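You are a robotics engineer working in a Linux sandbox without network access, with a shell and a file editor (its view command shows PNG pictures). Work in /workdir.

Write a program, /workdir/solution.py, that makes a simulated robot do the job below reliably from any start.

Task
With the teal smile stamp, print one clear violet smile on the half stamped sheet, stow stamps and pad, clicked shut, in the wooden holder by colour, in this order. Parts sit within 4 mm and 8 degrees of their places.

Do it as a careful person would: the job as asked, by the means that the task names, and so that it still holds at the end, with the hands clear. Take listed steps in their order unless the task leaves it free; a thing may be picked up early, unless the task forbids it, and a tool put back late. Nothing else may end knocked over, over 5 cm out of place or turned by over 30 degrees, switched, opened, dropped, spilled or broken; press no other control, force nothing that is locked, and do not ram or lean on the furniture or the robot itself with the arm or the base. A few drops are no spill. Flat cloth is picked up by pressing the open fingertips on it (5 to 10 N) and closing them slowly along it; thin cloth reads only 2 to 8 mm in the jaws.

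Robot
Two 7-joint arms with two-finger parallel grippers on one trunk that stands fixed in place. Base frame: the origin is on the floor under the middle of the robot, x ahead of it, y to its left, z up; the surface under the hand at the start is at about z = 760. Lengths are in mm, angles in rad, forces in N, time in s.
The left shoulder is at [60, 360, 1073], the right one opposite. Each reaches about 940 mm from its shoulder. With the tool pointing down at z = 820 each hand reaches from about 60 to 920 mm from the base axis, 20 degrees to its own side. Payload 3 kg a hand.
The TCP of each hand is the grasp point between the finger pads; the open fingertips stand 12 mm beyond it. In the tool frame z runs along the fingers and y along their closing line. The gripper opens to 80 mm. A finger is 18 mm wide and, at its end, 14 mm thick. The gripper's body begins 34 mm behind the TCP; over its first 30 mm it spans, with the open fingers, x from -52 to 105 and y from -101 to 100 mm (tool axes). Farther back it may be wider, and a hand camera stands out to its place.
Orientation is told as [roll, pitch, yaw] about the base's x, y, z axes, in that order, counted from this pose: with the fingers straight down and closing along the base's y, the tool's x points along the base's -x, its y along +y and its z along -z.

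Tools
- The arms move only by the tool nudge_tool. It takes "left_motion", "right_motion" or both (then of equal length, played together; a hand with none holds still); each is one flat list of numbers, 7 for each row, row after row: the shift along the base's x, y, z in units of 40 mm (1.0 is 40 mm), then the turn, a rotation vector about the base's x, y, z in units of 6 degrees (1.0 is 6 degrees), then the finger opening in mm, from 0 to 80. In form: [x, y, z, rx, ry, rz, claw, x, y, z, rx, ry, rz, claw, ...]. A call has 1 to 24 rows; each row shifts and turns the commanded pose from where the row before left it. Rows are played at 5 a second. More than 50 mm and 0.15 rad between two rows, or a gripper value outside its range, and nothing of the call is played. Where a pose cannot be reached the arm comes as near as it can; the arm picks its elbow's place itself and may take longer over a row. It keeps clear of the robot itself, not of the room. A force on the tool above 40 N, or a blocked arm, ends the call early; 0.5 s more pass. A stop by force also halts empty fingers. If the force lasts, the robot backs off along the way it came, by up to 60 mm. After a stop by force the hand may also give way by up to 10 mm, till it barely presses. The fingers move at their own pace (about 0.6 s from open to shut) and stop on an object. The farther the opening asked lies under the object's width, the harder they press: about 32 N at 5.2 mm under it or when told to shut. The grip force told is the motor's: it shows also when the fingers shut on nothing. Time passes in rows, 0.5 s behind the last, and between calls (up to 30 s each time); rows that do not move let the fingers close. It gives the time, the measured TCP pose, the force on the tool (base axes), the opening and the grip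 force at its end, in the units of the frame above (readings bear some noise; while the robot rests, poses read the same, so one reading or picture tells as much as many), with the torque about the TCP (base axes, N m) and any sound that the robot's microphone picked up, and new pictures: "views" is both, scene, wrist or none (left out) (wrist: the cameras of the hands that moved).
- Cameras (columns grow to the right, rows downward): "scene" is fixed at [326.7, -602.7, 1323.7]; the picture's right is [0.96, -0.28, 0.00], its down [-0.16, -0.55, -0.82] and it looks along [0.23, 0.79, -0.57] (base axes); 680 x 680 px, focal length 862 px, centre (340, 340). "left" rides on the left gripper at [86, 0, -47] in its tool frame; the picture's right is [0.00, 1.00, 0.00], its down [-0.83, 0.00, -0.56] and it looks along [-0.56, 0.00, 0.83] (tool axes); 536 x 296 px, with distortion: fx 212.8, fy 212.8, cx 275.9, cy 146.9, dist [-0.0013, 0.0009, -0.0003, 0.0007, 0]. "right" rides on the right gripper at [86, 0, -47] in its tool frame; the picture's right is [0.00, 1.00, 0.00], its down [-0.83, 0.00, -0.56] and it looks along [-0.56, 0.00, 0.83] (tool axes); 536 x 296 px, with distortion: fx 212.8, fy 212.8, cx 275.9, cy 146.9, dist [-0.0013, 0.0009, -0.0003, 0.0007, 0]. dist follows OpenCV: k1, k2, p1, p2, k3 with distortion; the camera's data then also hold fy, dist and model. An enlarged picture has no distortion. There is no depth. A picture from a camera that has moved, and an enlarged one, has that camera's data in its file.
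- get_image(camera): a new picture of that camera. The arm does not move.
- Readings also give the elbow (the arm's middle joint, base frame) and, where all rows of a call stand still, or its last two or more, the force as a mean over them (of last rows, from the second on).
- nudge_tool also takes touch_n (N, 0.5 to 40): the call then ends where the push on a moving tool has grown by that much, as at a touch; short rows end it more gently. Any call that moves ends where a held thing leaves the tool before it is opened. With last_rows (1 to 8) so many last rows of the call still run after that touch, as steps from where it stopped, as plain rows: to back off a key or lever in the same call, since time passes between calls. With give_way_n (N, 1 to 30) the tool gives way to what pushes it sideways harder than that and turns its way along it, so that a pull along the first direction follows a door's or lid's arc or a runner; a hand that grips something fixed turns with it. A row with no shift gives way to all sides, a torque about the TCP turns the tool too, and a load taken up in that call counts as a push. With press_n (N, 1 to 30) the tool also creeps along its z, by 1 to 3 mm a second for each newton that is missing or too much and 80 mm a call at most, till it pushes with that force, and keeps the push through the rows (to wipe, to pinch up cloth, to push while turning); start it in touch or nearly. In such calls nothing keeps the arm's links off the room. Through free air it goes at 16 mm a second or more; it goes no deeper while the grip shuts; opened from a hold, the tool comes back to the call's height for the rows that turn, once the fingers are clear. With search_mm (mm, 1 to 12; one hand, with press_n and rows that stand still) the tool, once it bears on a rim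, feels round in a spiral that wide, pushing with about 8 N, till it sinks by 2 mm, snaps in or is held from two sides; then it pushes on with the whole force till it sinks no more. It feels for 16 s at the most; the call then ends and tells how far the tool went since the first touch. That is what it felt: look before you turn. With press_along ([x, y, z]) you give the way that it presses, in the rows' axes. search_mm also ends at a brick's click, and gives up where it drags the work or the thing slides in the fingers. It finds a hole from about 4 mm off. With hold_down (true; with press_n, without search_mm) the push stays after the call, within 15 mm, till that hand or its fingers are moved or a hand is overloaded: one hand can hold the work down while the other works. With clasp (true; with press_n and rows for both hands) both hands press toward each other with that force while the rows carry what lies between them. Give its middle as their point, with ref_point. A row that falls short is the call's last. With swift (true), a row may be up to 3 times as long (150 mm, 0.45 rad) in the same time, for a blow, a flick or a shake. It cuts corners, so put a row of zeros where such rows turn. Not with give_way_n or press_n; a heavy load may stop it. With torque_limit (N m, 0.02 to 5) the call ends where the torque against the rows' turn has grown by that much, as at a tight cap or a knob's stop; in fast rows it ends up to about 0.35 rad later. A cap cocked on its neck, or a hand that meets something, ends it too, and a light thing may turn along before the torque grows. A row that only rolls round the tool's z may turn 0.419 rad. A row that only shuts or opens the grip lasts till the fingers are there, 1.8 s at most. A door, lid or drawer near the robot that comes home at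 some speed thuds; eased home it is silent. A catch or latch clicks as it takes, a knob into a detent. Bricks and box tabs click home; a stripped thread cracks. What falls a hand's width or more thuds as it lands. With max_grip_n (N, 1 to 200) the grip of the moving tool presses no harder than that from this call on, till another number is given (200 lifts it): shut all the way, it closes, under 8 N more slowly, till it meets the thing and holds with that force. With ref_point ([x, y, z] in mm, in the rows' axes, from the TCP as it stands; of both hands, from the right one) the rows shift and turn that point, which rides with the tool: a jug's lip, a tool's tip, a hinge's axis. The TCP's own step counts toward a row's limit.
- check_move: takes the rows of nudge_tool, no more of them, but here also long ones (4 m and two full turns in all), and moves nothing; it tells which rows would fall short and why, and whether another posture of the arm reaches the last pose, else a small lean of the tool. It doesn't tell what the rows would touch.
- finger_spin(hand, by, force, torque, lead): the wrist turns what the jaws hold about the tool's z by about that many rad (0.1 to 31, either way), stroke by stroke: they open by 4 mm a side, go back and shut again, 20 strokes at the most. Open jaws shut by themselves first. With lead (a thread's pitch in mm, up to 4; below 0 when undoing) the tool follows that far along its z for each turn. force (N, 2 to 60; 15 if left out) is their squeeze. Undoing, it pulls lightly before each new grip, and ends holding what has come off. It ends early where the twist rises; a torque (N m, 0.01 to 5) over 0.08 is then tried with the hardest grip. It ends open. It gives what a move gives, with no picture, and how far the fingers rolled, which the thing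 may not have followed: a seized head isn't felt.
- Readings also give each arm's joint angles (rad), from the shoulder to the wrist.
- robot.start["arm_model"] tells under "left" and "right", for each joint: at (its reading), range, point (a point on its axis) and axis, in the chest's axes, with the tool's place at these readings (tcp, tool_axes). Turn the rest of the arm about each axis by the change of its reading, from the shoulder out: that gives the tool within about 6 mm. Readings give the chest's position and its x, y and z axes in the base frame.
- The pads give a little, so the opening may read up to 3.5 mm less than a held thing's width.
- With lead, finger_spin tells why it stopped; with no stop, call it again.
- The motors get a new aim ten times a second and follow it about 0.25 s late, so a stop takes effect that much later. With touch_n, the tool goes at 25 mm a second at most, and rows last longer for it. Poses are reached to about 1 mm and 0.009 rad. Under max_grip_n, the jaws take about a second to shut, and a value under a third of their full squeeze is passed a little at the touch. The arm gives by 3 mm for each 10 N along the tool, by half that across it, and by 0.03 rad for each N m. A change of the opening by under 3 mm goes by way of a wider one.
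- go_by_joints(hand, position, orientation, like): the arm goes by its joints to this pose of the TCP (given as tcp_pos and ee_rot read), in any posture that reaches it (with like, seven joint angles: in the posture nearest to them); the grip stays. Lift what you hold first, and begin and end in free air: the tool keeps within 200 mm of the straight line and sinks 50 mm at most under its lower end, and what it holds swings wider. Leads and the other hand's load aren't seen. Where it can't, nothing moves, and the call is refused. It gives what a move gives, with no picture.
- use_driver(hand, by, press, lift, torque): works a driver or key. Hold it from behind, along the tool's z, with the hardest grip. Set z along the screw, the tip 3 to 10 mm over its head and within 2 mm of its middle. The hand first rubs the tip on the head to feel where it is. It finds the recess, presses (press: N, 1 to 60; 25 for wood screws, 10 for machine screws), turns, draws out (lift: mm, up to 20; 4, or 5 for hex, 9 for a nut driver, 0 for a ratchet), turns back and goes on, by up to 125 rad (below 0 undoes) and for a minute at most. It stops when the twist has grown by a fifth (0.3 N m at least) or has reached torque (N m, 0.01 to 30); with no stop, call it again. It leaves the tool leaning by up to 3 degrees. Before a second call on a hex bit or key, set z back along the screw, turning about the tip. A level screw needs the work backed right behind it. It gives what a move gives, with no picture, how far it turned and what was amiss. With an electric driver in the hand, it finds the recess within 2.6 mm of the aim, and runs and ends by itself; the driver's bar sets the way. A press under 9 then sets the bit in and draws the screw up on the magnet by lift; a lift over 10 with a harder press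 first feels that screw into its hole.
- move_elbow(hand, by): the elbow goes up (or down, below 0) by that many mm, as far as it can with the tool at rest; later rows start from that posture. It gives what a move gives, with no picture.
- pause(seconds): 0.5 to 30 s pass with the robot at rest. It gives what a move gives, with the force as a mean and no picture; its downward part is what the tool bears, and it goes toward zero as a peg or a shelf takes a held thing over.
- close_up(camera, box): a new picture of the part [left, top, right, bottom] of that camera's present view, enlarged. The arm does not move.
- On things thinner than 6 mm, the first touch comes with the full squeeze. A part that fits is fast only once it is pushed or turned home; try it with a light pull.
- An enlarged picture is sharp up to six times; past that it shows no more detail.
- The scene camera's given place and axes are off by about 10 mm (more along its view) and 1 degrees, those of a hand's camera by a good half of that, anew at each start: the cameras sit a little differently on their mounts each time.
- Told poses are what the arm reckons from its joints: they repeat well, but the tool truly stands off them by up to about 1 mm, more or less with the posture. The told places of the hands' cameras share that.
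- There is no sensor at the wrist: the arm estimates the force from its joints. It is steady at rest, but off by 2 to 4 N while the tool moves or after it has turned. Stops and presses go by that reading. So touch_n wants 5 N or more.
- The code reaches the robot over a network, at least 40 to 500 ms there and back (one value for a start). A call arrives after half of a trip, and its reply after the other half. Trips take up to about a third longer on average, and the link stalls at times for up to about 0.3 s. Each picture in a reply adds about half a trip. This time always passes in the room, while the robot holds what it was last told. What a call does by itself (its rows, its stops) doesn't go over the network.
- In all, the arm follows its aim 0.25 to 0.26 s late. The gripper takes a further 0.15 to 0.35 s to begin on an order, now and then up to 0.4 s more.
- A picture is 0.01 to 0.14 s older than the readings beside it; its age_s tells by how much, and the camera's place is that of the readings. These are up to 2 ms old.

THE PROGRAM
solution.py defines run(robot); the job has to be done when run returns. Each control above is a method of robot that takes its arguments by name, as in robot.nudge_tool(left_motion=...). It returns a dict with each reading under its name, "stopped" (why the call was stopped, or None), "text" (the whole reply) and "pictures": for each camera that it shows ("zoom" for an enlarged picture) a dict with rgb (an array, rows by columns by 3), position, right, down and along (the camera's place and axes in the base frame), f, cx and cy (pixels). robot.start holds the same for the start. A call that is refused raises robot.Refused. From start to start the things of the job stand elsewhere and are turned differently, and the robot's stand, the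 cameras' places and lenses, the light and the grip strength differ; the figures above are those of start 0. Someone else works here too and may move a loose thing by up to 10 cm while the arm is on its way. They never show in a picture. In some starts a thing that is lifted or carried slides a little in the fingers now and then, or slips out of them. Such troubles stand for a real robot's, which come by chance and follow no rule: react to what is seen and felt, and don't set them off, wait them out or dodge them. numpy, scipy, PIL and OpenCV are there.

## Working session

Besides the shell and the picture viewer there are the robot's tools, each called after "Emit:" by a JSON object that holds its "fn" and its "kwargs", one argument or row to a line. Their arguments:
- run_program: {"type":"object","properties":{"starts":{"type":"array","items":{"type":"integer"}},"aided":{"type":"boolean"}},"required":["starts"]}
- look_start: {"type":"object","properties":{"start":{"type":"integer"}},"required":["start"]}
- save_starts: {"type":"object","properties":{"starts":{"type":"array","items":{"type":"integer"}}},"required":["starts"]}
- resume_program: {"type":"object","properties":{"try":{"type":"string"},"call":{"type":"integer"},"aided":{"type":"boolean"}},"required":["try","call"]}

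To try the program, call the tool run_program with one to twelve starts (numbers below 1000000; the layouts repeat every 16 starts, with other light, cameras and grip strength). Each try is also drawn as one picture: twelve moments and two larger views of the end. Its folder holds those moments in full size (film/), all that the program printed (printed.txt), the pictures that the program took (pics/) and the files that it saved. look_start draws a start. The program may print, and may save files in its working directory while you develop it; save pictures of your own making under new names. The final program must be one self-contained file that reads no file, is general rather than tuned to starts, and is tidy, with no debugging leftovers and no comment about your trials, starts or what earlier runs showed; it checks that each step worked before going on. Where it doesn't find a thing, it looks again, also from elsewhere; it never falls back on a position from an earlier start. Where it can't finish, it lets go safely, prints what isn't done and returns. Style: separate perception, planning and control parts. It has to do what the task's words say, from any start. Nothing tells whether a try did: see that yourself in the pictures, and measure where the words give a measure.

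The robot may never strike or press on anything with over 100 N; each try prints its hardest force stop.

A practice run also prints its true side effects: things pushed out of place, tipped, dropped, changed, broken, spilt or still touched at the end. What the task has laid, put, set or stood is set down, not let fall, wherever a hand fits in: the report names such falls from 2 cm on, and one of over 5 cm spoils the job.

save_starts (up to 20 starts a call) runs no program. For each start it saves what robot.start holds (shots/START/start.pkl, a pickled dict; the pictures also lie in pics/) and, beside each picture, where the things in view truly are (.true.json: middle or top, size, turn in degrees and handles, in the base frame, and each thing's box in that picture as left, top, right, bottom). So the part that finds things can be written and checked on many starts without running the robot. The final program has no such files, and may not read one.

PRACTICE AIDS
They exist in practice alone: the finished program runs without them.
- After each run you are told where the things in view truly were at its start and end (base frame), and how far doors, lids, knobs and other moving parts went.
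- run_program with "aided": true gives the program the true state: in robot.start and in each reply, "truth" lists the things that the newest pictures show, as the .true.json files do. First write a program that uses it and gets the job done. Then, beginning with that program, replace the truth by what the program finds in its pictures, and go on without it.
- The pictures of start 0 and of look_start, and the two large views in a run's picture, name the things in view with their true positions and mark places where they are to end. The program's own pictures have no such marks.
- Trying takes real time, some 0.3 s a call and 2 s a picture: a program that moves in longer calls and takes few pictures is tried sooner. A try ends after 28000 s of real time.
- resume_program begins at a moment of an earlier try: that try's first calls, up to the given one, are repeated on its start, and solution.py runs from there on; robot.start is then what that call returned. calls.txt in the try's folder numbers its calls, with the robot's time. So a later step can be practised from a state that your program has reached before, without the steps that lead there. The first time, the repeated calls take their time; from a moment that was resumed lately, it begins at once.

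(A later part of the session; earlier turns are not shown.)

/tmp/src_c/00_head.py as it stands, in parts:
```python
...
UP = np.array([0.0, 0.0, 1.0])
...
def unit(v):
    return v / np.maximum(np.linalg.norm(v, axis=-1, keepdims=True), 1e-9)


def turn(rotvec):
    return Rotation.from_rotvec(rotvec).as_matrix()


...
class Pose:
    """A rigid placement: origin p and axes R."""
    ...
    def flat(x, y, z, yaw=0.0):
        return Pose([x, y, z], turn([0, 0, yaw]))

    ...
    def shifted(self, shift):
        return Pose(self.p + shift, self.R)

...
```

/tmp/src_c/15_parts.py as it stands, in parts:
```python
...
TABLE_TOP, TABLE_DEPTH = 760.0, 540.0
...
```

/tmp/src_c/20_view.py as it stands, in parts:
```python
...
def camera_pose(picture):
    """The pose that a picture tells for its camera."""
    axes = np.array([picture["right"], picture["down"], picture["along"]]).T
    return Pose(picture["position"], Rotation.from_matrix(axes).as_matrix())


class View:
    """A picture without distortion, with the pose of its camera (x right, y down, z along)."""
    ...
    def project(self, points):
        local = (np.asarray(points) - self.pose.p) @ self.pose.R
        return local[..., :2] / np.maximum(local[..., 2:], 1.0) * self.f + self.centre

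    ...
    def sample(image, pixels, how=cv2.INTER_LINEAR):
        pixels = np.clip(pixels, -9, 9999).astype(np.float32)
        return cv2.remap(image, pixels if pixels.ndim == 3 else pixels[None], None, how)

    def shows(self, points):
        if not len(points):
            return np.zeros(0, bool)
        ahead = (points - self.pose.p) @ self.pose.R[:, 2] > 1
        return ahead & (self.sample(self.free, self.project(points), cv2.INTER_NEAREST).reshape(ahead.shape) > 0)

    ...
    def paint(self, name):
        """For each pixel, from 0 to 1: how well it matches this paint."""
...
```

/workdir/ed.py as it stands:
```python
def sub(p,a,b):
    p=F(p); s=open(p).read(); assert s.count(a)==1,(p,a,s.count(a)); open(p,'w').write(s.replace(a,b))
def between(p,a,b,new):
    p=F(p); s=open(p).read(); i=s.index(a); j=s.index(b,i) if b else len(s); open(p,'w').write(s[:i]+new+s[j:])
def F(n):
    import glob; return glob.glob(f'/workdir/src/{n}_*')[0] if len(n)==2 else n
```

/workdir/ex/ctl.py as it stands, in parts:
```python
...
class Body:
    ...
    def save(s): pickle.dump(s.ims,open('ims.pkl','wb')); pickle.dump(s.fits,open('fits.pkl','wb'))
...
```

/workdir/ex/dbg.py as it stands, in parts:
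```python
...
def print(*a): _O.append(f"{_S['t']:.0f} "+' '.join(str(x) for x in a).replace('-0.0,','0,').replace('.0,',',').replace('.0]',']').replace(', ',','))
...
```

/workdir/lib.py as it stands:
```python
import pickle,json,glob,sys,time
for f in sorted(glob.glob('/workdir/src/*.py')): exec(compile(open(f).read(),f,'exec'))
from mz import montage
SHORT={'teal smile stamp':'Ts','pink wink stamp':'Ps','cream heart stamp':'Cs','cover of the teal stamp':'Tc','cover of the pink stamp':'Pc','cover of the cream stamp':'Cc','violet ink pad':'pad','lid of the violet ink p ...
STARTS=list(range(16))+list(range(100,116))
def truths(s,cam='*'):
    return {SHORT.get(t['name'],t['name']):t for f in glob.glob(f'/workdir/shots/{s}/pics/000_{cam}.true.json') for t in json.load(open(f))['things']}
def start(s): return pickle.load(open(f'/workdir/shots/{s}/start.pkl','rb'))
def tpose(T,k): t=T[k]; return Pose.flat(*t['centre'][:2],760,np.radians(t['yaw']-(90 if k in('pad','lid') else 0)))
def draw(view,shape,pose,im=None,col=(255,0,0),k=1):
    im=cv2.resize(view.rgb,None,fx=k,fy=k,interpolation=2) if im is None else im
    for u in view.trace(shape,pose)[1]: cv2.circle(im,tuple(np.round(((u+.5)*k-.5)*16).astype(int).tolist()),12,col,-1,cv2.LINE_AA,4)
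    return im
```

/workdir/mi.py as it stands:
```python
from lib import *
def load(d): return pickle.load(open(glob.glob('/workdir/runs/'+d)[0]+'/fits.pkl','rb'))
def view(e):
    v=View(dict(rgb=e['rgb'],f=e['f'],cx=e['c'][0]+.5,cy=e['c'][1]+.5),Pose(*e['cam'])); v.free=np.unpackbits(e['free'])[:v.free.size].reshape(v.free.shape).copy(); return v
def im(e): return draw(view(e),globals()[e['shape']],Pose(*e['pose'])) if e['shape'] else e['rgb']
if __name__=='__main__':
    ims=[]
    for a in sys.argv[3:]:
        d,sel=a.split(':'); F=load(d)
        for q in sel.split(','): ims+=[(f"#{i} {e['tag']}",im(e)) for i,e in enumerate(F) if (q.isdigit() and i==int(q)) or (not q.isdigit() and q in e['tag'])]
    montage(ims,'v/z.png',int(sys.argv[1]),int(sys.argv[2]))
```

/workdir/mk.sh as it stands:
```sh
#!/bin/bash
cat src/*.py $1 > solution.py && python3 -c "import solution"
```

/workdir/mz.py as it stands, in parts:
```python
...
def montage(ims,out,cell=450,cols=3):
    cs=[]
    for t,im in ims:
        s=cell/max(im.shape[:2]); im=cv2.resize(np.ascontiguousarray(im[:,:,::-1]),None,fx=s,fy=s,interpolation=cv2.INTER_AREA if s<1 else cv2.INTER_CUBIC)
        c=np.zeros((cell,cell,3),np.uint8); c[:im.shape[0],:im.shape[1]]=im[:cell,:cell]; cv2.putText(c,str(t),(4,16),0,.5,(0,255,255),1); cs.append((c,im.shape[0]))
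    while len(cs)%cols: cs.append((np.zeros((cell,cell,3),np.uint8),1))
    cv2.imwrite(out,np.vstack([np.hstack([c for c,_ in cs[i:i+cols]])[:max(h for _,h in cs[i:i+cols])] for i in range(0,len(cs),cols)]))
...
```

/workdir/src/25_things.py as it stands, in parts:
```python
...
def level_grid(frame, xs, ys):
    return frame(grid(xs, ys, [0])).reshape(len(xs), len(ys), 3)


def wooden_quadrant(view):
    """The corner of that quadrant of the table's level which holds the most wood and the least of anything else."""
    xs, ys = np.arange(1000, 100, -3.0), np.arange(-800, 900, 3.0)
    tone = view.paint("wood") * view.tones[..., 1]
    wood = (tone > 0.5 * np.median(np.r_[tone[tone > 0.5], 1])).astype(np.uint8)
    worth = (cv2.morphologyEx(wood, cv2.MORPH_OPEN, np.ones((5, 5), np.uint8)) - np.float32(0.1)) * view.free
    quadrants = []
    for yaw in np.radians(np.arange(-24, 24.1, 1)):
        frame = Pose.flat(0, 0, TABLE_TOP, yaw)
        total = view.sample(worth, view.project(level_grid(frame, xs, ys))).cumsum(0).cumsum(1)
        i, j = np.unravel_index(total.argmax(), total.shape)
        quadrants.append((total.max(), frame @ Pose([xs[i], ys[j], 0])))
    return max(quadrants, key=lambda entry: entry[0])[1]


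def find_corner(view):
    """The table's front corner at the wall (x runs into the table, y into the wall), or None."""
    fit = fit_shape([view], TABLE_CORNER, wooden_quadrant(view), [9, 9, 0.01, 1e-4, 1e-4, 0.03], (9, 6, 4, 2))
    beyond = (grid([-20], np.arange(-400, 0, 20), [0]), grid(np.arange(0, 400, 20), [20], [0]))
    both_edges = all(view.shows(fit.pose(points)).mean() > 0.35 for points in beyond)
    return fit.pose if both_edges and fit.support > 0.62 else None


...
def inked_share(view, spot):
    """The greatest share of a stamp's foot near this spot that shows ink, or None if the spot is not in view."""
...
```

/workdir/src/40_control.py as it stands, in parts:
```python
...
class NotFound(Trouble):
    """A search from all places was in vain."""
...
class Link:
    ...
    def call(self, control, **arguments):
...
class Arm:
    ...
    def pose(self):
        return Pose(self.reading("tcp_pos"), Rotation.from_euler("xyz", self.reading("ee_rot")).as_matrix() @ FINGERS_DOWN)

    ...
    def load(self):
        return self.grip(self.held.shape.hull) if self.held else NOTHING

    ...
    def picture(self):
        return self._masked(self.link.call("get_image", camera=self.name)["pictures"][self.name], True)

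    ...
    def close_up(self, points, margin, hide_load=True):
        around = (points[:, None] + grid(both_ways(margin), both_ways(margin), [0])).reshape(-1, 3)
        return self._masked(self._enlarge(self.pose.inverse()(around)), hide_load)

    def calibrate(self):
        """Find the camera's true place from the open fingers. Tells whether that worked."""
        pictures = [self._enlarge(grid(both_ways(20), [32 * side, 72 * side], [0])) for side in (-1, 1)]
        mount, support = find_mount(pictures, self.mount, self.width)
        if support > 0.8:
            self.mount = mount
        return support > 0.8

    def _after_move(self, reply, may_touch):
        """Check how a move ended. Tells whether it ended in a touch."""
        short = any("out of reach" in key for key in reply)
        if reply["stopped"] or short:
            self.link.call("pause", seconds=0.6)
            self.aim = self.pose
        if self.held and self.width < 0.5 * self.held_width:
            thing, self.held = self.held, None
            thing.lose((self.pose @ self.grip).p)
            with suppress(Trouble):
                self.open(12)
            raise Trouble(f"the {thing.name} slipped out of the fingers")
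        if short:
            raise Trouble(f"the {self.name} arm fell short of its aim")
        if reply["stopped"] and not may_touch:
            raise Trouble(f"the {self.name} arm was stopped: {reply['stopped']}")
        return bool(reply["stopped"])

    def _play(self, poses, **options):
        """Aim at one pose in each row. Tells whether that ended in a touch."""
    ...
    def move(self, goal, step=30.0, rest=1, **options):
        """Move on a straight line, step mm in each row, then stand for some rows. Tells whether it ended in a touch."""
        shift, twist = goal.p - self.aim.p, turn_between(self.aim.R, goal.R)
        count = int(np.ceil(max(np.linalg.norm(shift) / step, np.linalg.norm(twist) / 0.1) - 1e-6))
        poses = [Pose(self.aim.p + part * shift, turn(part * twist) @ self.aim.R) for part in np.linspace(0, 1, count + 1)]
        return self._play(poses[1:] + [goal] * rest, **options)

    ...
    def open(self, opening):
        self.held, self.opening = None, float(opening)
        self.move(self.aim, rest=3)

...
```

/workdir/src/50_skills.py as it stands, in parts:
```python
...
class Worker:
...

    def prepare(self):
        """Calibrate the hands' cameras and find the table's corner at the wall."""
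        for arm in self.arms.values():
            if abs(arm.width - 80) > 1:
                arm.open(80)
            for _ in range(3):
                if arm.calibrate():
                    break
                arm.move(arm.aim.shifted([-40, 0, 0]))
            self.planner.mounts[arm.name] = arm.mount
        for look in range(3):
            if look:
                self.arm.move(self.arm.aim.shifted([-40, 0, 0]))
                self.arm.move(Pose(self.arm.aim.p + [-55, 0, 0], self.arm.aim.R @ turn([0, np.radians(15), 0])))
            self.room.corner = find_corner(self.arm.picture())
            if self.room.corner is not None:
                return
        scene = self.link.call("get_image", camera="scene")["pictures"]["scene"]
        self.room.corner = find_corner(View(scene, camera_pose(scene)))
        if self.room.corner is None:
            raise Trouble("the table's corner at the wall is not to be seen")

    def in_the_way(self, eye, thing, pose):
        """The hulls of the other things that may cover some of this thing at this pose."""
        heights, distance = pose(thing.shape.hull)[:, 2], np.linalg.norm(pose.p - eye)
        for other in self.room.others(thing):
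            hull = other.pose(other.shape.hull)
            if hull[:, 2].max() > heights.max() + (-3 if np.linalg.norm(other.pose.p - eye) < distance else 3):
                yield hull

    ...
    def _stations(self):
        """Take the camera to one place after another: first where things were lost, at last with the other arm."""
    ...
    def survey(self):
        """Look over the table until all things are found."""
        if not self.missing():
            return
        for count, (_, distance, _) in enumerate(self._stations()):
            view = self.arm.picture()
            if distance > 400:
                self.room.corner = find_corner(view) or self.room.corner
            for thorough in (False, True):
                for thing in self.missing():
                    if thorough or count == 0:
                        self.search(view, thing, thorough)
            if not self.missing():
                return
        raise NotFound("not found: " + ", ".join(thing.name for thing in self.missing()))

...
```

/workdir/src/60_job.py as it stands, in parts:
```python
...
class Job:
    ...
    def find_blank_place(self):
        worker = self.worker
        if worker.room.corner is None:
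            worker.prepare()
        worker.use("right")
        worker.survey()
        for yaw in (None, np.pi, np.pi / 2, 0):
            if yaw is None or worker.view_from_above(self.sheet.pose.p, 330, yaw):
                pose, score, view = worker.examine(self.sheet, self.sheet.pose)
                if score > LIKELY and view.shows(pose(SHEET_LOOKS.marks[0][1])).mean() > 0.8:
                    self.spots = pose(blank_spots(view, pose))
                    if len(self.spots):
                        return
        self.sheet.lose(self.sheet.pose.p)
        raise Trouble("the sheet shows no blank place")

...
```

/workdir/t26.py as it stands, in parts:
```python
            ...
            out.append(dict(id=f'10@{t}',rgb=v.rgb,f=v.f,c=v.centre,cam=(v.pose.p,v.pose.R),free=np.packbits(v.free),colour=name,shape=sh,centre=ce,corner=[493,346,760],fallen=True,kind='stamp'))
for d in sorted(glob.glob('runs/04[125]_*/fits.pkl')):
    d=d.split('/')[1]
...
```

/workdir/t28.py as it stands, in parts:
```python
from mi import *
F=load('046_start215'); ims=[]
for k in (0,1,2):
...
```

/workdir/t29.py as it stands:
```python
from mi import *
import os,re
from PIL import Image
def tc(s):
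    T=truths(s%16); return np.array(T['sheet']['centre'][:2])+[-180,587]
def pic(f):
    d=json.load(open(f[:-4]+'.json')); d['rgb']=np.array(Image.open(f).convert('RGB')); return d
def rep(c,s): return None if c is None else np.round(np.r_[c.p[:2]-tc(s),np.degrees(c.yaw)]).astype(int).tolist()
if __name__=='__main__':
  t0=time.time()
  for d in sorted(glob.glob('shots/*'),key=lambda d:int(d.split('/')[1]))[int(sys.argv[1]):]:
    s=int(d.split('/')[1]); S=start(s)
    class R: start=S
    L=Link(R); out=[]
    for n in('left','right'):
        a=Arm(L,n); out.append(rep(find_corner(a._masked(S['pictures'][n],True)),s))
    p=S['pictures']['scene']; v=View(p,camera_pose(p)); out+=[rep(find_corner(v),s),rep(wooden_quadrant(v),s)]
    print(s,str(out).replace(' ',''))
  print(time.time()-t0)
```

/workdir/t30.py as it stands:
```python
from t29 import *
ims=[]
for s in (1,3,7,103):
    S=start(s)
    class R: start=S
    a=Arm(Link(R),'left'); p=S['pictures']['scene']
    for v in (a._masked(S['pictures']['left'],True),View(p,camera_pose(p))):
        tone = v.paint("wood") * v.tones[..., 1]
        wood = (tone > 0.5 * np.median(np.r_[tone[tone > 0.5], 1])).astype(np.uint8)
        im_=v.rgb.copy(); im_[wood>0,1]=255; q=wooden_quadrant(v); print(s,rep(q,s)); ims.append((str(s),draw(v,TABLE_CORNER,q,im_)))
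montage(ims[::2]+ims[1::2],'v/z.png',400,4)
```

View /workdir/v/z.png

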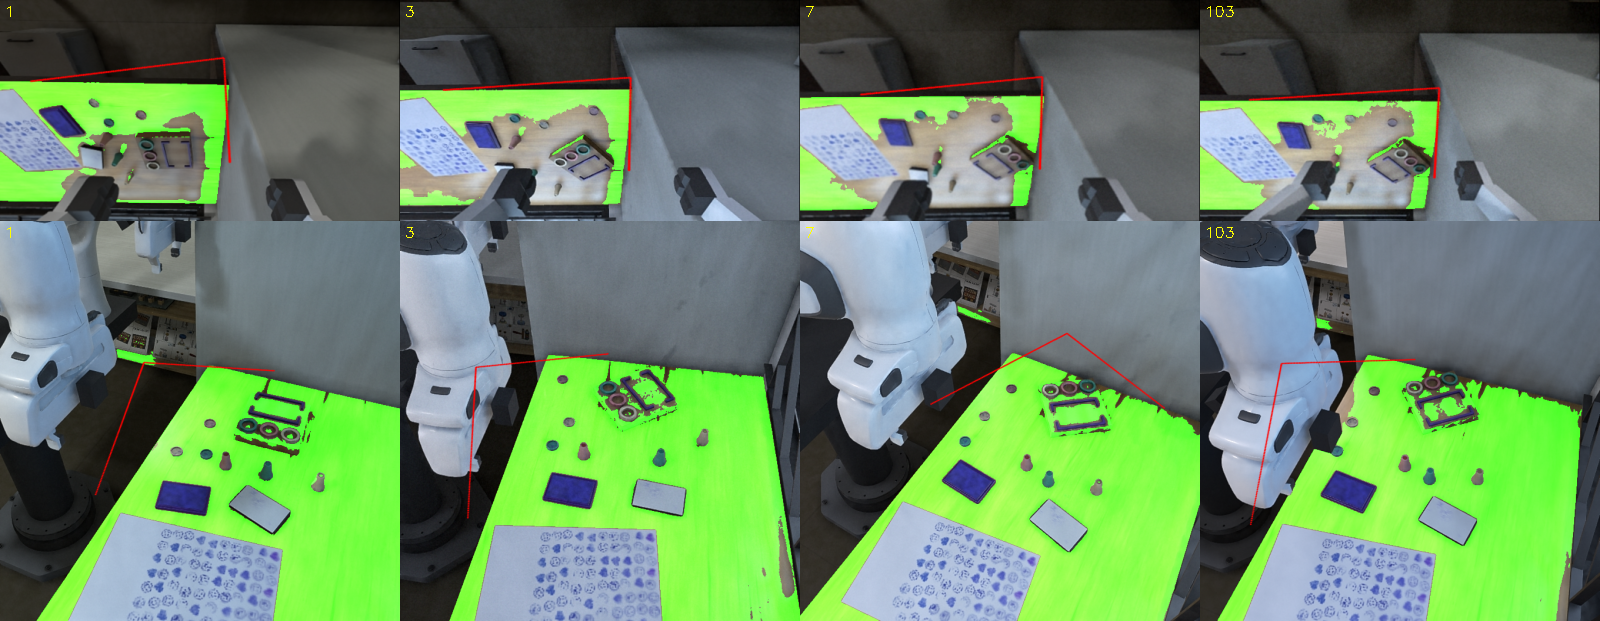

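```bash
cd /workdir; cat > /tmp/e3.py <<'EOF'
from ed import *
between('25','def wooden_quadrant(view):','def find_corner(','''def end_of_wood(view):
    """The square corner at the table's level that has the most wood just inside its two edges and the least beyond."""
    xs, ys = np.arange(150, 1100, 4.0), np.arange(-700, 1000, 4.0)
    tone = view.paint("wood") * view.tones[..., 1]
    wood = np.float32(tone > 0.5 * np.median(np.r_[tone[tone > 0.5], 1])) * view.free
    x, y = np.meshgrid(np.arange(-400, 401, 4), np.arange(-400, 401, 4), indexing="ij")
    inward = np.minimum(x, -y)
    worth = np.select([inward > 12, inward > 0, inward > -16, (x > 0) | (inward > -60)], [0, 1, -1.5, -0.5]).astype(np.float32)
    corners = []
    for yaw in np.radians(np.arange(-24, 24.1, 1)):
        frame = Pose.flat(0, 0, TABLE_TOP, yaw)
        from_above = view.sample(wood, view.project(level_grid(frame, xs, ys)))
        scores = cv2.filter2D(from_above, -1, worth, borderType=cv2.BORDER_CONSTANT)
        i, j = np.unravel_index(scores.argmax(), scores.shape)
        corners.append((scores.max(), frame @ Pose([xs[i], ys[j], 0])))
    return max(corners, key=lambda entry: entry[0])[1]


''')
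sub('25','wooden_quadrant(view), [9, 9, 0.01, 1e-4, 1e-4, 0.03], (9, 6, 4, 2))','end_of_wood(view), [9, 9, 0.01, 1e-4, 1e-4, 0.03], (8, 6, 4, 2))')
EOF
PYTHONPATH=. python3 /tmp/e3.py; sed -i 's/wooden_quadrant/end_of_wood/' t29.py t30.py; python3 t29.py 0
```

```text
0 [[-1,0,0],None,[3,-21,0],[-3,-22,1]]
1 [[-3,-1,-1],None,[2,4,0],[-1,8,0]]
2 [[-5,3,0],[4,18,0],[-1,-42,0],[-2,-39,-1]]
3 [[-3,3,0],None,[-2,15,-1],[-4,17,-1]]
4 [[-2,5,0],None,[-13,-28,1],[-17,-26,1]]
5 [[-6,1,0],None,[-4,-23,0],[-7,-22,0]]
6 [[-8,6,0],None,None,[13,38,0]]
7 [[-1,1,1],None,[14,29,0],[13,30,0]]
8 [[2,-1,0],None,[171,-16,0],[171,-16,0]]
9 [[10,-2,0],None,[5,11,1],[-4,7,2]]
10 [[0,-3,0],[-7,-14,0],[-26,21,1],[-27,26,0]]
11 [[2,3,0],None,[20,-33,-1],[17,-31,-1]]
12 [[5,-3,0],[-1,-6,0],[1,-28,0],[-1,-28,0]]
13 [[3,7,0],[2,6,0],[-17,-1,0],[-18,4,-1]]
14 [[-8,3,0],None,[-2,-20,0],[-3,-18,0]]
15 [[-9,1,0],None,[17,-14,1],[13,-14,1]]
100 [[-2,0,-1],[1,3,1],[10,11,0],[9,14,0]]
101 [[4,7,0],None,[9,-7,1],[9,-2,0]]
102 [[3,2,0],[2,-19,0],[20,-15,0],[17,-14,0]]
103 [[-1,-6,0],None,[-3,-20,0],[-3,-19,-1]]
104 [[-1,1,1],None,None,[31,-112,0]]
105 [[3,6,0],None,[3,4,0],[1,6,0]]
106 [[-1,2,0],None,[1,6,0],[1,10,0]]
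107 [[-6,1,0],[-8,-17,0],[-8,41,0],[-11,42,0]]
108 [[5,3,0],None,[6,-27,0],[3,-24,0]]
109 [[-4,6,0],None,[20,-16,0],[17,-12,0]]
110 [[0,-2,0],None,[4,-14,-1],[3,-11,-1]]
111 [[-2,3,0],[1,8,0],[10,21,-2],[5,22,-1]]
112 [[-1,0,0],None,None,[-2,26,-1]]
113 [[-8,2,0],[-2,-2,0],[16,-7,0],[11,-8,0]]
114 [[-8,4,-1],None,[-4,18,1],[-3,22,0]]
115 [[10,-5,0],[-4,3,0],[-16,11,0],[-19,14,0]]
98.01196026802063
```

```bash
cd /workdir; cat > /tmp/e4.py <<'EOF'
from ed import *
between('50','    def prepare(self):','    def in_the_way(','''    def calibrate(self):
        for arm in self.arms.values():
            if abs(arm.width - 80) > 1:
                arm.open(80)
            for _ in range(3):
                if arm.calibrate():
                    break
                arm.move(arm.aim.shifted([-40, 0, 0]))
            self.planner.mounts[arm.name] = arm.mount

    def table_corner(self):
        """The table's corner at the wall: one that two pictures agree on, or else the outermost that any shows."""
        scene = self.link.call("get_image", camera="scene")["pictures"]["scene"]
        corners = [find_corner(View(scene, camera_pose(scene)))]
        for look in range(3):
            if look:
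                self.arm.move(self.arm.aim.shifted([-40, 0, 0]))
                self.arm.move(Pose(self.arm.aim.p + [-55, 0, 0], self.arm.aim.R @ turn([0, np.radians(-12), 0])))
            corner = find_corner(self.arm.picture())
            if corner and any(np.linalg.norm(other.p - corner.p) < 60 for other in filter(None, corners)):
                return corner
            corners.append(corner)
        if not any(corners):
            raise NotFound("the table's corner at the wall is not to be seen")
        return max(filter(None, corners), key=lambda corner: corner.p[1] - corner.p[0])

''')
sub('60','''            worker.prepare()
''','''            worker.calibrate()
            worker.room.corner = worker.table_corner()
''')
sub('50','''        for count, (_, distance, _) in enumerate(self._stations()):
            view = self.arm.picture()
            if distance > 400:
                self.room.corner = find_corner(view) or self.room.corner
''','''        for count, _ in enumerate(self._stations()):
            view = self.arm.picture()
''')
EOF
PYTHONPATH=. python3 /tmp/e4.py; cat > t31.py <<'EOF'
from t29 import *
for d in sorted(glob.glob('runs/04[12346]_*')):
    s=int(d.split('start')[1]); F=pickle.load(open(d+'/fits.pkl','rb'))
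    print(s,[rep(find_corner(view(e)),s) for e in F[:3] if 'wide' in e['tag']],end='; ')
F=load('046_start215')
for k in (0,1): print(F[k]['cam'])
EOF
python3 t31.py; grep -n "nudge" runs/046_start215/calls.txt | head -3 | cut -c1-300
```

```text
1 [[-3, 2, 0], [0, -1, 0]]; 12 [[-2, 3, 0], [1, 2, 0]]; 11 [[-2, 2, 0], [0, 1, 0]]; 13 [[-3, 5, 0], [0, -3, 0]]; 14 [[-3, 3, 0], [3, -3, 0]]; 2 [[-3, 2, 0], [2, -3, 0]]; 3 [[-1, 4, 0], [1, 0, 0]]; 4 [[-3, 2, 0], [1, -1, 1]]; 5 [[-3, 6, 0], [1, 0, 0]]; 7 [[-8, -5, 1], [-11, -4, 1], [0, -2, 0]]; 11 [[-2, 2, 0], [1, 1, 0]]; 12 [[-2, 3, 0], [2, 2, 0]]; 4 [[-3, 2, 0], [1, -2, 0]]; 5 [[-3, 6, 0], [0, -1, 0]]; 1 [[-3, 2, 0], [0, -1, 1]]; 3 [[-1, 4, 0], [3, -1, 0]]; 5 [[-3, 6, 0], [2, 0, 0]]; 208 [[-3, 4, 0], [0, 1, 0]]; 209 [[-3, 3, 0], [1, -10, 1]]; 210 [[-4, 4, 0], [2, 0, 0]]; 211 [[-2, 2, 0], [3, -2, 0]]; 212 [[0, 4, 0], [2, 1, 0]]; 213 [[0, 3, 1], [1, -1, 0]]; 214 [[-3, 3, 0], [-1, -2, 0]]; 215 [[-2, 6, 0], [-3, 7, 0], None]; (array([ 266.58782495,  193.80541101, 1152.69545709]), array([[-0.00893145,  0.82908   ,  0.55905866],
       [ 0.99994258,  0.00409445,  0.00990291],
       [ 0.00592126,  0.55911501, -0.82906896]]))
(array([ 187.5934118 ,  193.957116  , 1175.87143221]), array([[-0.00685196,  0.94495318,  0.32713383],
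       [ 0.99993616,  0.00353534,  0.01073197],
       [ 0.00898468,  0.32718649, -0.94491708]]))
6:6 2.7 s nudge_tool
7:7 4.2 s nudge_tool
```

```bash
cd /workdir; cat > /tmp/e4.py <<'EOF'
from ed import *
sub('50','''                self.arm.move(self.arm.aim.shifted([-40, 0, 0]))
                self.arm.move(Pose(self.arm.aim.p + [-55, 0, 0], self.arm.aim.R @ turn([0, np.radians(-12), 0])))
''','''                self.arm.move(self.arm.aim.shifted([-45, -25, 0]))
''')
EOF
PYTHONPATH=. python3 /tmp/e4.py; sed -n '/^300 /,$p' runs/046_start214/out.txt | head -5; awk '$1>=295' runs/046_start214/out.txt | cut -c1-170 | head -50; python3 mi.py 300 4 046_start208:smile 046_start209:smile 046_start210:smile 046_start211:smile 046_start212:smile 046_start213:smile 046_start214:smile 042_start11:smile
```

```text
299    touch [0.2,-0.2,-0.2] w 18.4 
303    released
305    #66 see cream stamp [828,153.8,779.8] [0,0,-125.2] d 0.8 sc 1.00 col 1.00 
305 done: stow the cream stamp
305    grip lid ('right',0,[0,0,15],2)
310 shut the pad: the robot refused go_by_joints: it found no way there; nothing moved
310    grip lid ('right',0,[0,0,15],2)
323    #68 see lid [785.3,-68.2,760] [0,0,165.3] d 1.1 sc 0.99 col 1.00 
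339    #72 see pad [579.1,-56.6,760] [0,0,178.5] d 4.6 sc 0.91 col 1.00 
350    touch [0.4,0.8,0.2] w 58.7 
357    press 8 [579.1,-58,782.8] 
360    press 15 [578.9,-58.3,782.5] 
360 shut the pad: the pad did not click shut; it stopped 1.0 mm over its seat
363 SLID #74 False ([0.2,0.3,-0.8],[-1,0,0])
363 aside lid [596.5,74.7,760] [0,0,36]
378    touch [0.4,0.6,1.9] w 58.9 
383    released
383    grip lid ('right',0,[0,0,15],2)
386    #78 see lid [597.2,73.9,760] [0,0,37] d 1.5 sc 0.99 col 1.00 
403    #82 see pad [580.5,-59.1,760] [0,0,178.4] d 2.8 sc 0.99 col 1.00 
413    touch [0.3,0,0.6] w 58.7 
420    heard snap
421    press 8 [579.8,-61.8,782.4] 
424    press 15 [579.8,-61.6,782.3] 
429    released
429    grip pad ('left',0,[0,2,22],2)
444    #85 see pad [579.9,-62.9,760] [0,0,179.5] d 3.5 sc 0.98 col 1.00 
457    #87 NOT pad [577.8,-54.9,760] [0,0,-177.5] d 5.0 sc 0.00 col 0.00 
457 done: shut the pad
460    #90 see holder [762.3,157.2,760] [0,0,-46.8] d 0.6 sc 0.94 col 1.00 
473    touch [0.3,0.5,0.1] w 58.7 
477    released
478    #92 see pad [739.1,181.8,779.8] [0,0,-137] d 0.5 sc 0.97 col 1.00 
478 done: stow the pad
482    #93 see holder [763.6,156.9,760] [0,0,-46.8] d 1.3 sc 0.99 col 1.00 
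482    #94 see teal stamp [761.5,91.9,779.8] [0,0,167.1] d 0.4 sc 0.98 col 1.00 
482    #95 see pink stamp [794.4,122.9,779.8] [0,0,54.6] d 0.9 sc 0.93 col 1.00 
482    #96 see cream stamp [828.3,154,779.8] [0,0,-125.7] d 0.5 sc 0.94 col 1.00 
482    #97 see pad [740.1,181.6,779.8] [0,0,-136.9] d 0.2 sc 0.96 col 1.00 
482 done: check the holder
491 cpu 38
```

View /workdir/v/z.png

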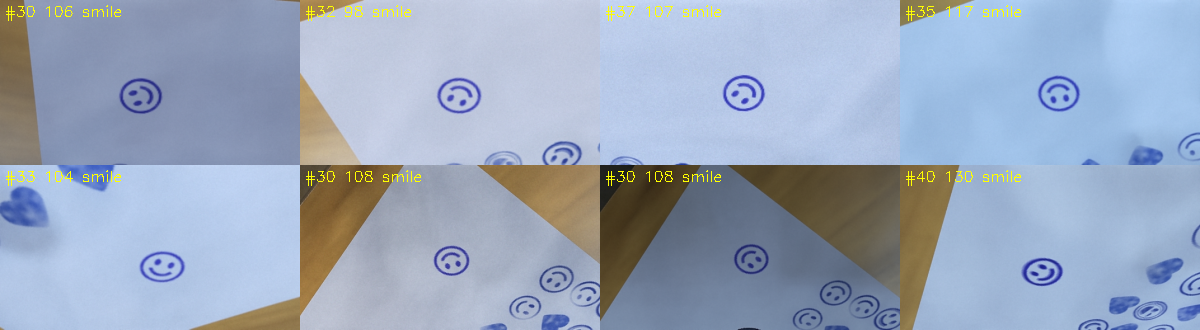

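```bash
cd /workdir; awk '$1>=30 && $1<=132' runs/042_start11/out.txt | cut -c1-170; echo; awk '$1>=9 && $1<=110' runs/046_start214/out.txt | grep -v "cover\|cream\|pink\|lid\|holder" | cut -c1-170; python3 mi.py 620 2 046_start214:72,82 042_start11:40,blank
```

```text
36    #24 see teal stamp [749.8,-71.4,760] [0,0,0.1] d 2.1 sc 0.96 col 1.00 ([751,-72,780],130,0)
51    #28 see pad [572.1,-166.4,760] [0,0,134] d 0.4 sc 1.00 col 0.91 ([571,-167,766],-136,0)
62    touch [0.2,0,0.9] w 18.1 ([572,-168,792],107,0)
65    press 11 [570.6,-167.9,802.9] ([572,-168,792],107,0)
68 done: ink the teal stamp
81    released
81    grip teal stamp ('right',0,[0,0,52],1)
84    #34 see teal stamp [571.1,-342.4,760] [0,0,0] d 1.6 sc 0.99 col 0.85 ([571,-343,780],84,0)
87    blank True
96 done: print the smile
96    grip teal stamp ('left',32,[-5,0,40],3)
118    #38 see teal stamp [570.2,-343,760] [0,0,0] d 1.1 sc 0.98 col 1.00 ([570,-343,780],84,0)
130 inked 0.53
130 done: check the print

9    corner None
9    #3 see pad [581.5,-59.8,760] [0,0,178.7] d 1.6 sc 1.00 col 1.00 
9    #7 see teal stamp [731.3,8.9,760] [0,0,0.3] d 0.8 sc 0.97 col 0.96 
9    #11 see sheet [674.2,-243.8,760] [0,0,7.5] d 1.1 sc 1.00 col 1.00 
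9    #12 see sheet [674.2,-243.9,760] [0,0,7.5] d 0.0 sc 1.00 col 1.00 
9 done: find a blank place
9    grip teal stamp ('right',0,[0,0,31],3)
21    #14 see teal stamp [733,10.7,760] [0,0,0.3] d 2.5 sc 1.00 col 0.97 
36 SLID #16 False ([1.1,0,-0.5],[0,-2,-0])
36    #18 see pad [583.7,-56.5,760] [0,0,178.7] d 4.0 sc 1.00 col 1.00 
48    touch [0.3,-0.1,1.3] w 18.4 
51    press 11 [584.8,-57.7,803.3] 
54 done: ink the teal stamp
67    released
67    grip teal stamp ('right',0,[0,0,52],1)
70    #24 see teal stamp [562.4,-181.3,760] [0,0,22.3] d 0.9 sc 1.00 col 0.86 
73    blank True
81 done: print the smile
81    grip teal stamp ('left',0,[0,0,31],3)
96    #28 see teal stamp [561.7,-180.5,760] [0,0,22.3] d 1.1 sc 1.00 col 1.00 
108 inked 0.4
108 done: check the print
```

View /workdir/v/z.png

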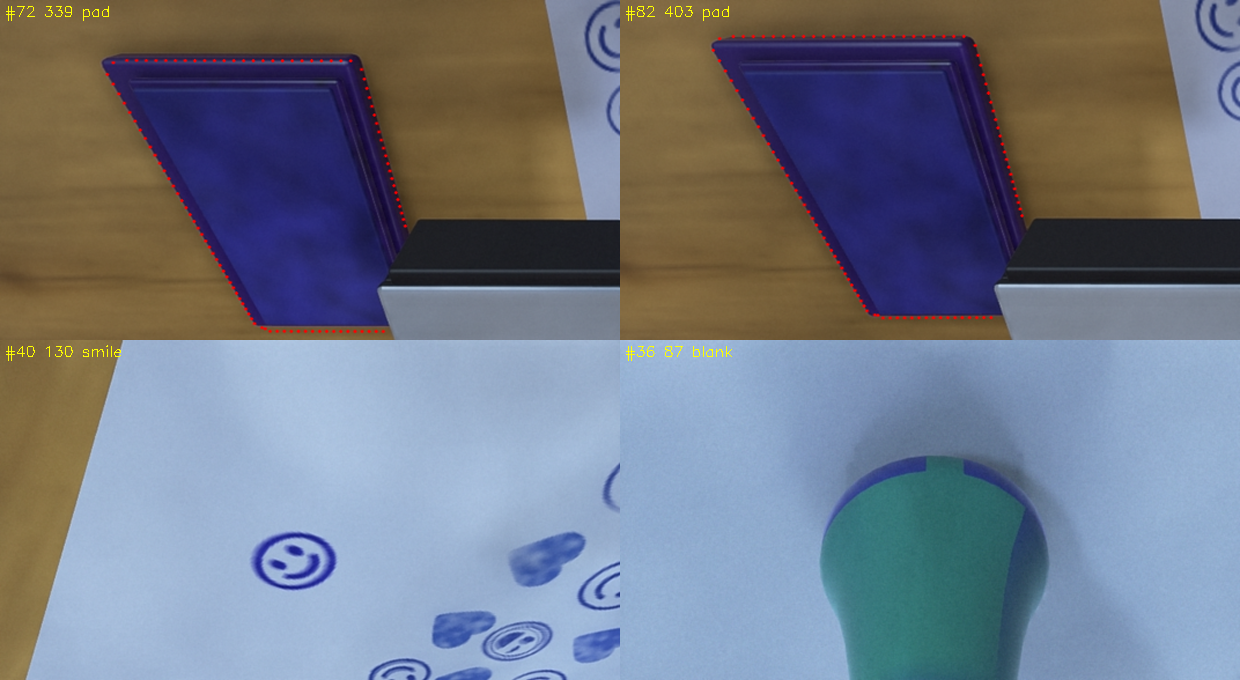

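```bash
cd /workdir; cat > t32.py <<'EOF'
from mi import *
ims=[]
for d in sys.argv[1:]:
  for dd in sorted(glob.glob('runs/'+d)):
    F=pickle.load(open(dd+'/fits.pkl','rb'))
    for i,e in enumerate(F):
        if 'smile' in e['tag']:
            spot=[x for x in F[:i] if x['name']=='teal stamp'][-1]['pose'][0]; v=view(e)
            st=np.arange(-15,15,.1); cells=level_grid(Pose(spot),-st,-st)
            im_=v.sample(v.rgb,v.project(cells),cv2.INTER_CUBIC); im_=np.clip(im_*(200/np.median(im_)),0,255).astype(np.uint8)
            y=v.pose.R[:,0]; cv2.line(im_,(270,270),(int(270-25*y[1]),int(270-25*y[0])),(255,0,0),2)
            ims.append((dd.split('start')[1]+' %.2f'%(inked_share(v,spot) or 0),im_))
montage(ims,'v/z.png',int(os.environ.get('W',300)) if (os:=__import__('os')) else 0,int(os.environ.get('N',5)))
EOF
python3 t32.py '04[12]_*'; grep -A1 "done: print" runs/04[126]_*/out.txt | grep grip | cut -c1-100
```

```text
runs/041_start1/out.txt-80    grip teal stamp ('right',0,[0,0,31],3)
runs/041_start12/out.txt-95    grip teal stamp ('left',0,[0,0,31],3)
runs/042_start11/out.txt-96    grip teal stamp ('left',32,[-5,0,40],3)
runs/042_start13/out.txt-114    grip teal stamp ('right',12,[-1,0,32],3)
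runs/042_start14/out.txt-88    grip teal stamp ('right',12,[-1,0,32],3)
runs/042_start2/out.txt-85    grip teal stamp ('left',0,[0,0,31],3)
runs/042_start3/out.txt-88    grip teal stamp ('right',0,[0,0,31],3)
runs/042_start4/out.txt-85    grip teal stamp ('right',22,[-2,0,35],3)
runs/042_start5/out.txt-89    grip teal stamp ('right',12,[-1,0,32],3)
runs/042_start7/out.txt-97    grip teal stamp ('right',32,[-5,0,40],3)
runs/046_start208/out.txt-88    grip teal stamp ('right',0,[0,0,31],3)
runs/046_start209/out.txt-82    grip teal stamp ('right',0,[0,0,31],3)
runs/046_start210/out.txt-91    grip teal stamp ('right',0,[0,0,31],3)
runs/046_start211/out.txt-100    grip teal stamp ('right',0,[0,0,31],3)
runs/046_start212/out.txt-81    grip teal stamp ('right',32,[-5,0,40],3)
runs/046_start213/out.txt-92    grip teal stamp ('left',0,[0,0,31],3)
runs/046_start214/out.txt-81    grip teal stamp ('left',0,[0,0,31],3)
```

View /workdir/v/z.png

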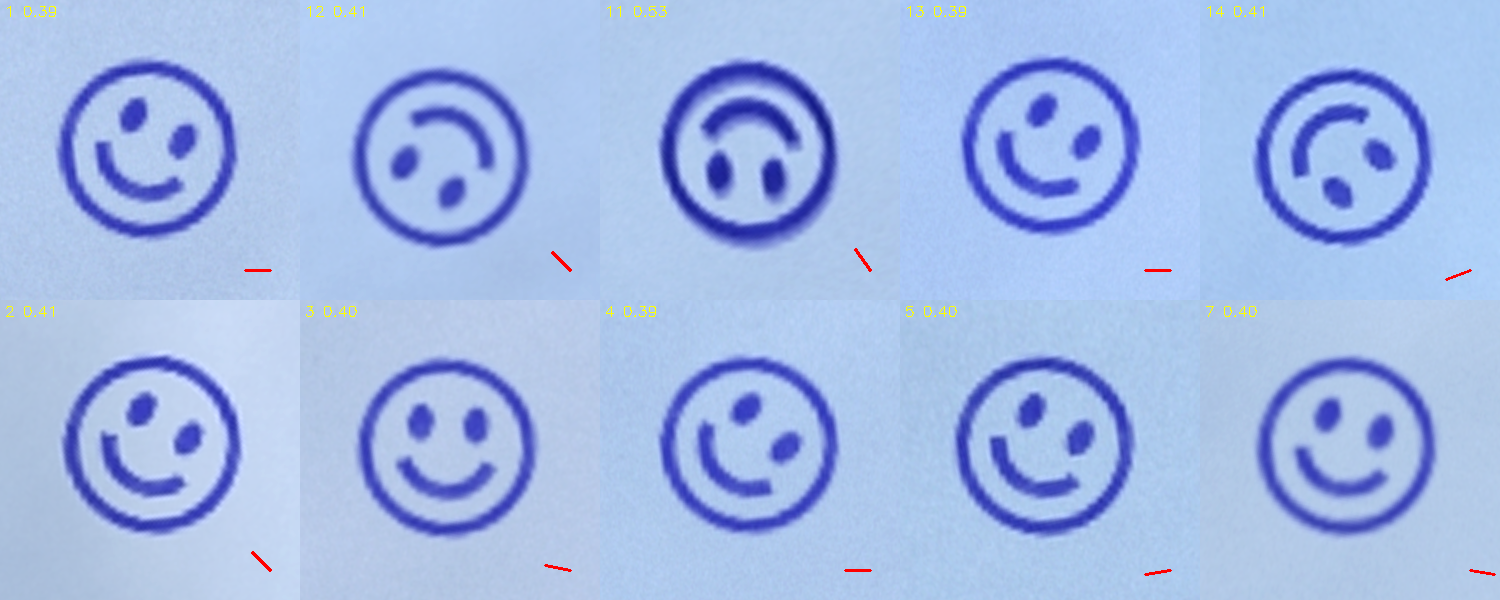

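```bash
cd /workdir; awk '$2>=66 && $2<=100' runs/042_start11/calls.txt | tr '\n' ';'; grep -l "dab" ex/*.py; cat ex/e16.py | head -60; ls runs/042_start11
```

```text
63 66.6 s nudge_tool;64 67.7 s nudge_tool;65 69.5 s go_by_joints;66 69.6 s close_up;67 69.9 s get_image;68 71.4 s nudge_tool;69 71.6 s close_up;70 73.2 s nudge_tool;71 74.2 s nudge_tool;72 75.3 s nudge_tool;73 76.3 s nudge_tool;74 78.0 s nudge_tool;75 79.7 s nudge_tool;76 80.8 s nudge_tool;77 83.0 s nudge_tool;78 84.2 s go_by_joints;79 84.4 s get_image;80 84.6 s close_up;81 85.6 s nudge_tool;82 86.9 s nudge_tool;83 87.0 s get_image;84 87.3 s close_up;85 89.0 s nudge_tool;86 90.1 s nudge_tool;87 91.2 s nudge_tool;88 92.2 s nudge_tool;89 93.3 s nudge_tool;90 95.5 s nudge_tool;ex/e10.py
ex/e11.py
ex/e12.py
ex/e13.py
ex/e14.py
ex/e15.py
ex/e16.py
ex/e17.py
ex/e18.py
ex/e19.py
ex/e20.py
ex/e9.py
def _sheet():
    t=_T['sheet']; c=np.array(t['own_corners'],float); a=(c[2]+c[3]-c[0]-c[1]); b=c[0]+c[3]-c[1]-c[2]; a=a*297+np.array([b[1],-b[0],0])*210; return Pose.flat(*c.mean(0)[:2],760,np.arctan2(a[1],a[0])),c
def _lean(arm): return np.round(np.degrees(np.cross(UP,(arm.pose@arm.grip).R[:,2]))[:2],1).tolist()
def _regrip(arm,z):
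    arm.opening=arm.width+7; arm.move(arm.aim,rest=2); arm.move(arm.aim.raised(z-(arm.pose@arm.grip).p[2])); arm.shut(); at=arm.pose@arm.grip; arm.grip=arm.pose.inverse()@Pose.flat(*at.p[:2],z,at.yaw)
def _up(arm): arm.move(arm.aim.raised(30),18,rest=2); arm.aim=arm.pose
def _level(arm,goal):
    shift,twist=np.zeros(3),np.zeros(3)
    for n,h in enumerate([10,6,3,0]+[7,3,0]*1):
        arm.move(Pose(goal.p+h*UP+shift,turn(twist)@goal.R),5); e=turn_between(arm.pose.R,goal.R)
        if h==0 and np.linalg.norm(e[:2])<0.004: break
        if h!=7: shift+=0.5*(goal.p+h*UP-arm.pose.p); twist+=0.5*e
    return n
def _rows(arm,rows,**k): arm._after_move(arm.link.call('nudge_tool',**{arm.name+'_motion':[float(v) for s,t in rows for v in (*s/40,*np.degrees(t)/6,0)]},**k),False)
def _run(robot):
    plan=PLAN(round(robot.start['left_tcp_pos'][0]))
    job=Job(robot); w=job.worker; job.things.remove(job.stamps['cream']); job.look_around(); st=job.stamps['teal']; st.grips=[(p*5,g) for p,g in st.grips]; w.check_grip=lambda: True
    v=w.planner.visit; w.planner.visit=lambda a,*k: v(a,*k) if a=='right' else None
    job.spots=np.array([[-100.,0,0]]); R=[]; arm=w.arm; Z=np.zeros(3)
    for i,(x,y,mode,rx,ry) in enumerate(plan):
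      try:
        if arm.held is None:
            if _T['teal stamp']['tilt']>5: break
            st.pose=Pose([*_T['teal stamp']['centre'][:2],760]); w.pick(st,[job.ink_site]); tool,_=w.bring(st,job.ink_site); R0=turn((tool@arm.grip).yaw*UP); RT=tool.R; G=arm.grip
        slid=(arm.pose@arm.grip)([0,0,20])[2]-_T['teal stamp']['centre'][2]
        if slid>2: arm.grip=arm.pose.inverse()@(arm.pose@arm.grip).raised(-slid); print('slid',slid)
        t=Pose(np.r_[_T['pad']['centre'][:2],772.]-RT@arm.grip.p,RT); r=unit((t.p-arm.chain.shoulder)*[1,1,0]); way=-UP-.33*r
        arm.move(t.raised(12),45,rest=0); arm.home_in(t.raised(1.2),(4,0))
        arm.grip=Pose(G.p,arm.grip.R); _regrip(arm,772.); _rows(arm,[(2.5*way,Z)]*2+[(Z,Z)]+[(-2.5*way,Z)]*2); arm.move(arm.aim.raised(20),20,rest=0)
        S,c0=_sheet(); t=Pose(S([x,y,0]),turn(np.radians([rx,ry,0]))@R0)@arm.grip.inverse()
        if np.linalg.norm(S.p-job.sheet.pose.p)>130 or _T['teal stamp']['tilt']>5: break
        arm.move(t.raised(22),45,rest=0); n=_level(arm,t.raised(2)); r=unit((t.p-arm.chain.shoulder)*[1,1,0]); way=-UP-.33*r; pitch=np.radians(.05)*np.cross(UP,r)
        at=arm.pose@arm.grip; a=S.inverse()(at.p)[:2]; gap=at.p[2]-760; L=f"{n} {_lean(arm)} {_T['teal stamp']['tilt']}"
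        if mode[0] in 'PQ':
            if mode[0]=='P': way=-UP
            _rows(arm,[(Z,Z)]*4,press_n=mode[1],press_along=unit(way).tolist()); L+=f" > {_lean(arm)} F {arm.reading('ft_force').round().tolist()} d {np.round((arm.pose@arm.grip).p-at.p-gap*way,1).tolist()}"
            _rows(arm,[(-7*way,Z),(20*UP,Z),(Z,Z),(Z,Z)]); arm.aim=arm.pose
        else:
            _,d,k=mode; _rows(arm,[(gap*way,Z),(d*way,d*pitch)]+[(Z,Z)]*k+[(-(d+2)*way,-d*pitch),(20*UP,Z),(Z,Z),(Z,Z)]); arm.aim=arm.pose
        b=_sheet()[0].inverse()(S([*a,0]))[:2]; R.append((a,b,mode))
        print('   dab',*mode,L,*(('MOVED',np.round(b-a,1)) if np.linalg.norm(b-a)>1 else ()))
        if _sheet()[1][:,2].max()>765: print('   stuck',_sheet()[1][:,2].max()); break
      except Trouble as t:
        print(t)
        try: arm.open(60)
        except Trouble: pass
    w.view_from_above(_sheet()[0]([-110,0,0]),280,np.pi); S=_sheet()[0]
    for y in(-52,52): _keep('smile',arm.close_up(S(grid([-150,-60],[y-55,y+55],[0])),2)); _F[-1].update(R=R,S=(S.p,S.R))
calls.txt
film
film.png
fits.pkl
out.txt
pics
printed.txt
solution.py
```

```bash
cd /workdir; cat > ex/e23.py <<'EOF'

def run(robot):
    r=robot.get_image(camera='scene')
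    def tr(r): return [(t['centre'],t.get('tilt'),t.get('own_corners')) for t in r['truth'] if t['name'] in('teal smile stamp','half stamped sheet')]
    print(tr(r)); s=robot.start; print(s['right_tcp_pos'],s['right_ee_rot'],s['right_ft_force'],s['right_joint angles'],s['right_elbow'])
    p0=np.array(s['right_tcp_pos']); out=unit((p0-[60,-360,0])*[1,1,0]); way=-UP-out/3; tip=0.001*np.cross(UP,out)
    rows=[((812.1-p0[2])*UP,0*UP)]+[(d*way,d*tip) for d in (1,1,1,1,-2,-2)]
    for sh,tw in rows:
        s=robot.nudge_tool(right_motion=[float(v) for v in (*sh/40,*np.degrees(tw)/6,0)]+[0.]*14)
        print(np.round(np.array(s['right_tcp_pos'])-p0,2),s['right_ee_rot'],s['right_ft_force'])
    print(tr(robot.get_image(camera='scene')))
EOF
./mk.sh ex/e23.py
```

```text
(no output)
```

Emit:
{"fn": "resume_program", "kwargs": {
  "try": "042_start11",
  "call": 89,
  "aided": true
}}

```text
start 11: the program ran to its end; ended at 103 s after 9 calls; force stops 0; side effects: teal stamp is still touched; picture: runs/047_start11/film.png
truly, at the start (base frame, mm): teal smile stamp middle [751.0, -72.0, 780.0], turned 130.0 degrees; half stamped sheet middle [673.0, -341.0, 760.0], its own corners [[513.0, -255.0, 760.0], [539.0, -464.0, 760.0], [834.0, -427.0, 760.0], [808.0, -219.0, 761.0]], 100% lying open; wooden stamp holder middle [781.0, 81.0, 774.0], turned 90.0 degrees; violet ink pad middle [571.0, -167.0, 766.0], turned -136.0 degrees; cover of the teal stamp middle [586.0, -60.0, 763.0], turned -38.0 degrees; cover of the pink stamp middle [550.0, 147.0, 763.0], turned 96.0 degrees; cover of the cream stamp middle [585.0, 19.0, 763.0], turned -99.0 degrees; lid of the violet ink pad middle [745.0, -166.0, 766.0], turned 70.0 degrees; pink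 wink stamp middle [665.0, -85.0, 780.0], turned 13.0 degrees; cream heart stamp middle [875.0, -75.0, 780.0], turned -78.0 degrees
truly, at the end (base frame, mm): teal smile stamp middle [571.0, -343.0, 780.0], turned 84.0 degrees; half stamped sheet middle [673.0, -341.0, 760.0], its own corners [[513.0, -255.0, 760.0], [539.0, -464.0, 760.0], [834.0, -427.0, 760.0], [808.0, -219.0, 761.0]], 100% lying open; wooden stamp holder middle [781.0, 81.0, 774.0], turned 90.0 degrees; violet ink pad middle [571.0, -167.0, 766.0], turned -136.0 degrees; cover of the teal stamp middle [586.0, -60.0, 763.0], turned -38.0 degrees; cover of the pink stamp middle [550.0, 147.0, 763.0], turned 96.0 degrees; cover of the cream stamp middle [585.0, 19.0, 763.0], turned -99.0 degrees; lid of the violet ink pad middle [745.0, -166.0, 766.0], turned 70.0 degrees; pink wink stamp middle [665.0, -85.0, 780.0], turned 13.0 degrees; cream heart stamp middle [875.0, -75.0, 780.0], turned -78.0 degrees
[([571.0, -343.0, 780.0], 0, None), ([673.0, -341.0, 760.0], None, [[513.0, -255.0, 760.0], [539.0, -464.0, 760.0], [834.0, -427.0, 760.0], [808.0, -219.0, 761.0]])]
[570.9, -341.8, 814.6] [0.003, 0.0, 0.0] [-1.7, 1.0, 2.2] [0.035, 0.368, 0.0, 2.351, 0.007, 0.422, 0.028] [250.3, -353.0, 1337.9]
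[ 0.1 -0.2 -2.4] [0.003, 0.0, 0.0] [-2.6, 0.6, 1.8]
[ 0.1 -0.1 -2.9] [0.003, 0.0, 0.0] [-2.0, 1.2, 2.5]
[-0.2 -0.2 -2.9] [0.003, -0.001, 0.0] [-0.6, 0.0, 5.6]
[-0.2 -0.2 -3. ] [0.002, 0.004, 0.0] [-0.1, 0.1, 8.2]
[-0.2 -0.2 -3. ] [0.002, 0.004, 0.0] [-0.4, 0.4, 10.5]
[ 0.3 -0.1 -2.9] [0.002, 0.005, 0.0] [0.6, 1.1, 5.0]
[ 0.2  0.  -2.8] [0.002, 0.007, 0.0] [0.8, 0.0, 0.3]
[([571.0, -343.0, 780.0], 0, None), ([673.0, -341.0, 760.0], None, [[513.0, -255.0, 760.0], [539.0, -464.0, 760.0], [834.0, -427.0, 760.0], [808.0, -219.0, 761.0]])]
```

```bash
cd /workdir; cat > ex/e23.py <<'EOF'

def run(robot):
    def tr(r): return [(t['centre'],t.get('tilt'),t.get('own_corners')) for t in r['truth'] if t['name'] in('teal smile stamp','half stamped sheet')]
    print(tr(robot.get_image(camera='scene'))); s=robot.start; print(s['right_tcp_pos'],s['right_ee_rot'],s['right_ft_force'])
    def go(dz,w,n=3):
        s=robot.nudge_tool(right_motion=[0,0,dz/40/n,0,0,0,w]*n+[0,0,0,0,0,0,w]*3); print(s['right_tcp_pos'],s['right_ft_force'],s['right_width']); return s
    s=go(0,36); go(791-s['right_tcp_pos'][2],36,6); go(0,0); go(60,0,8)
    from PIL import Image
    Image.fromarray(robot.close_up(camera='right',box=[200,50,350,133])['pictures']['zoom']['rgb']).save('z.png')
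EOF
./mk.sh ex/e23.py
```

```text
(no output)
```

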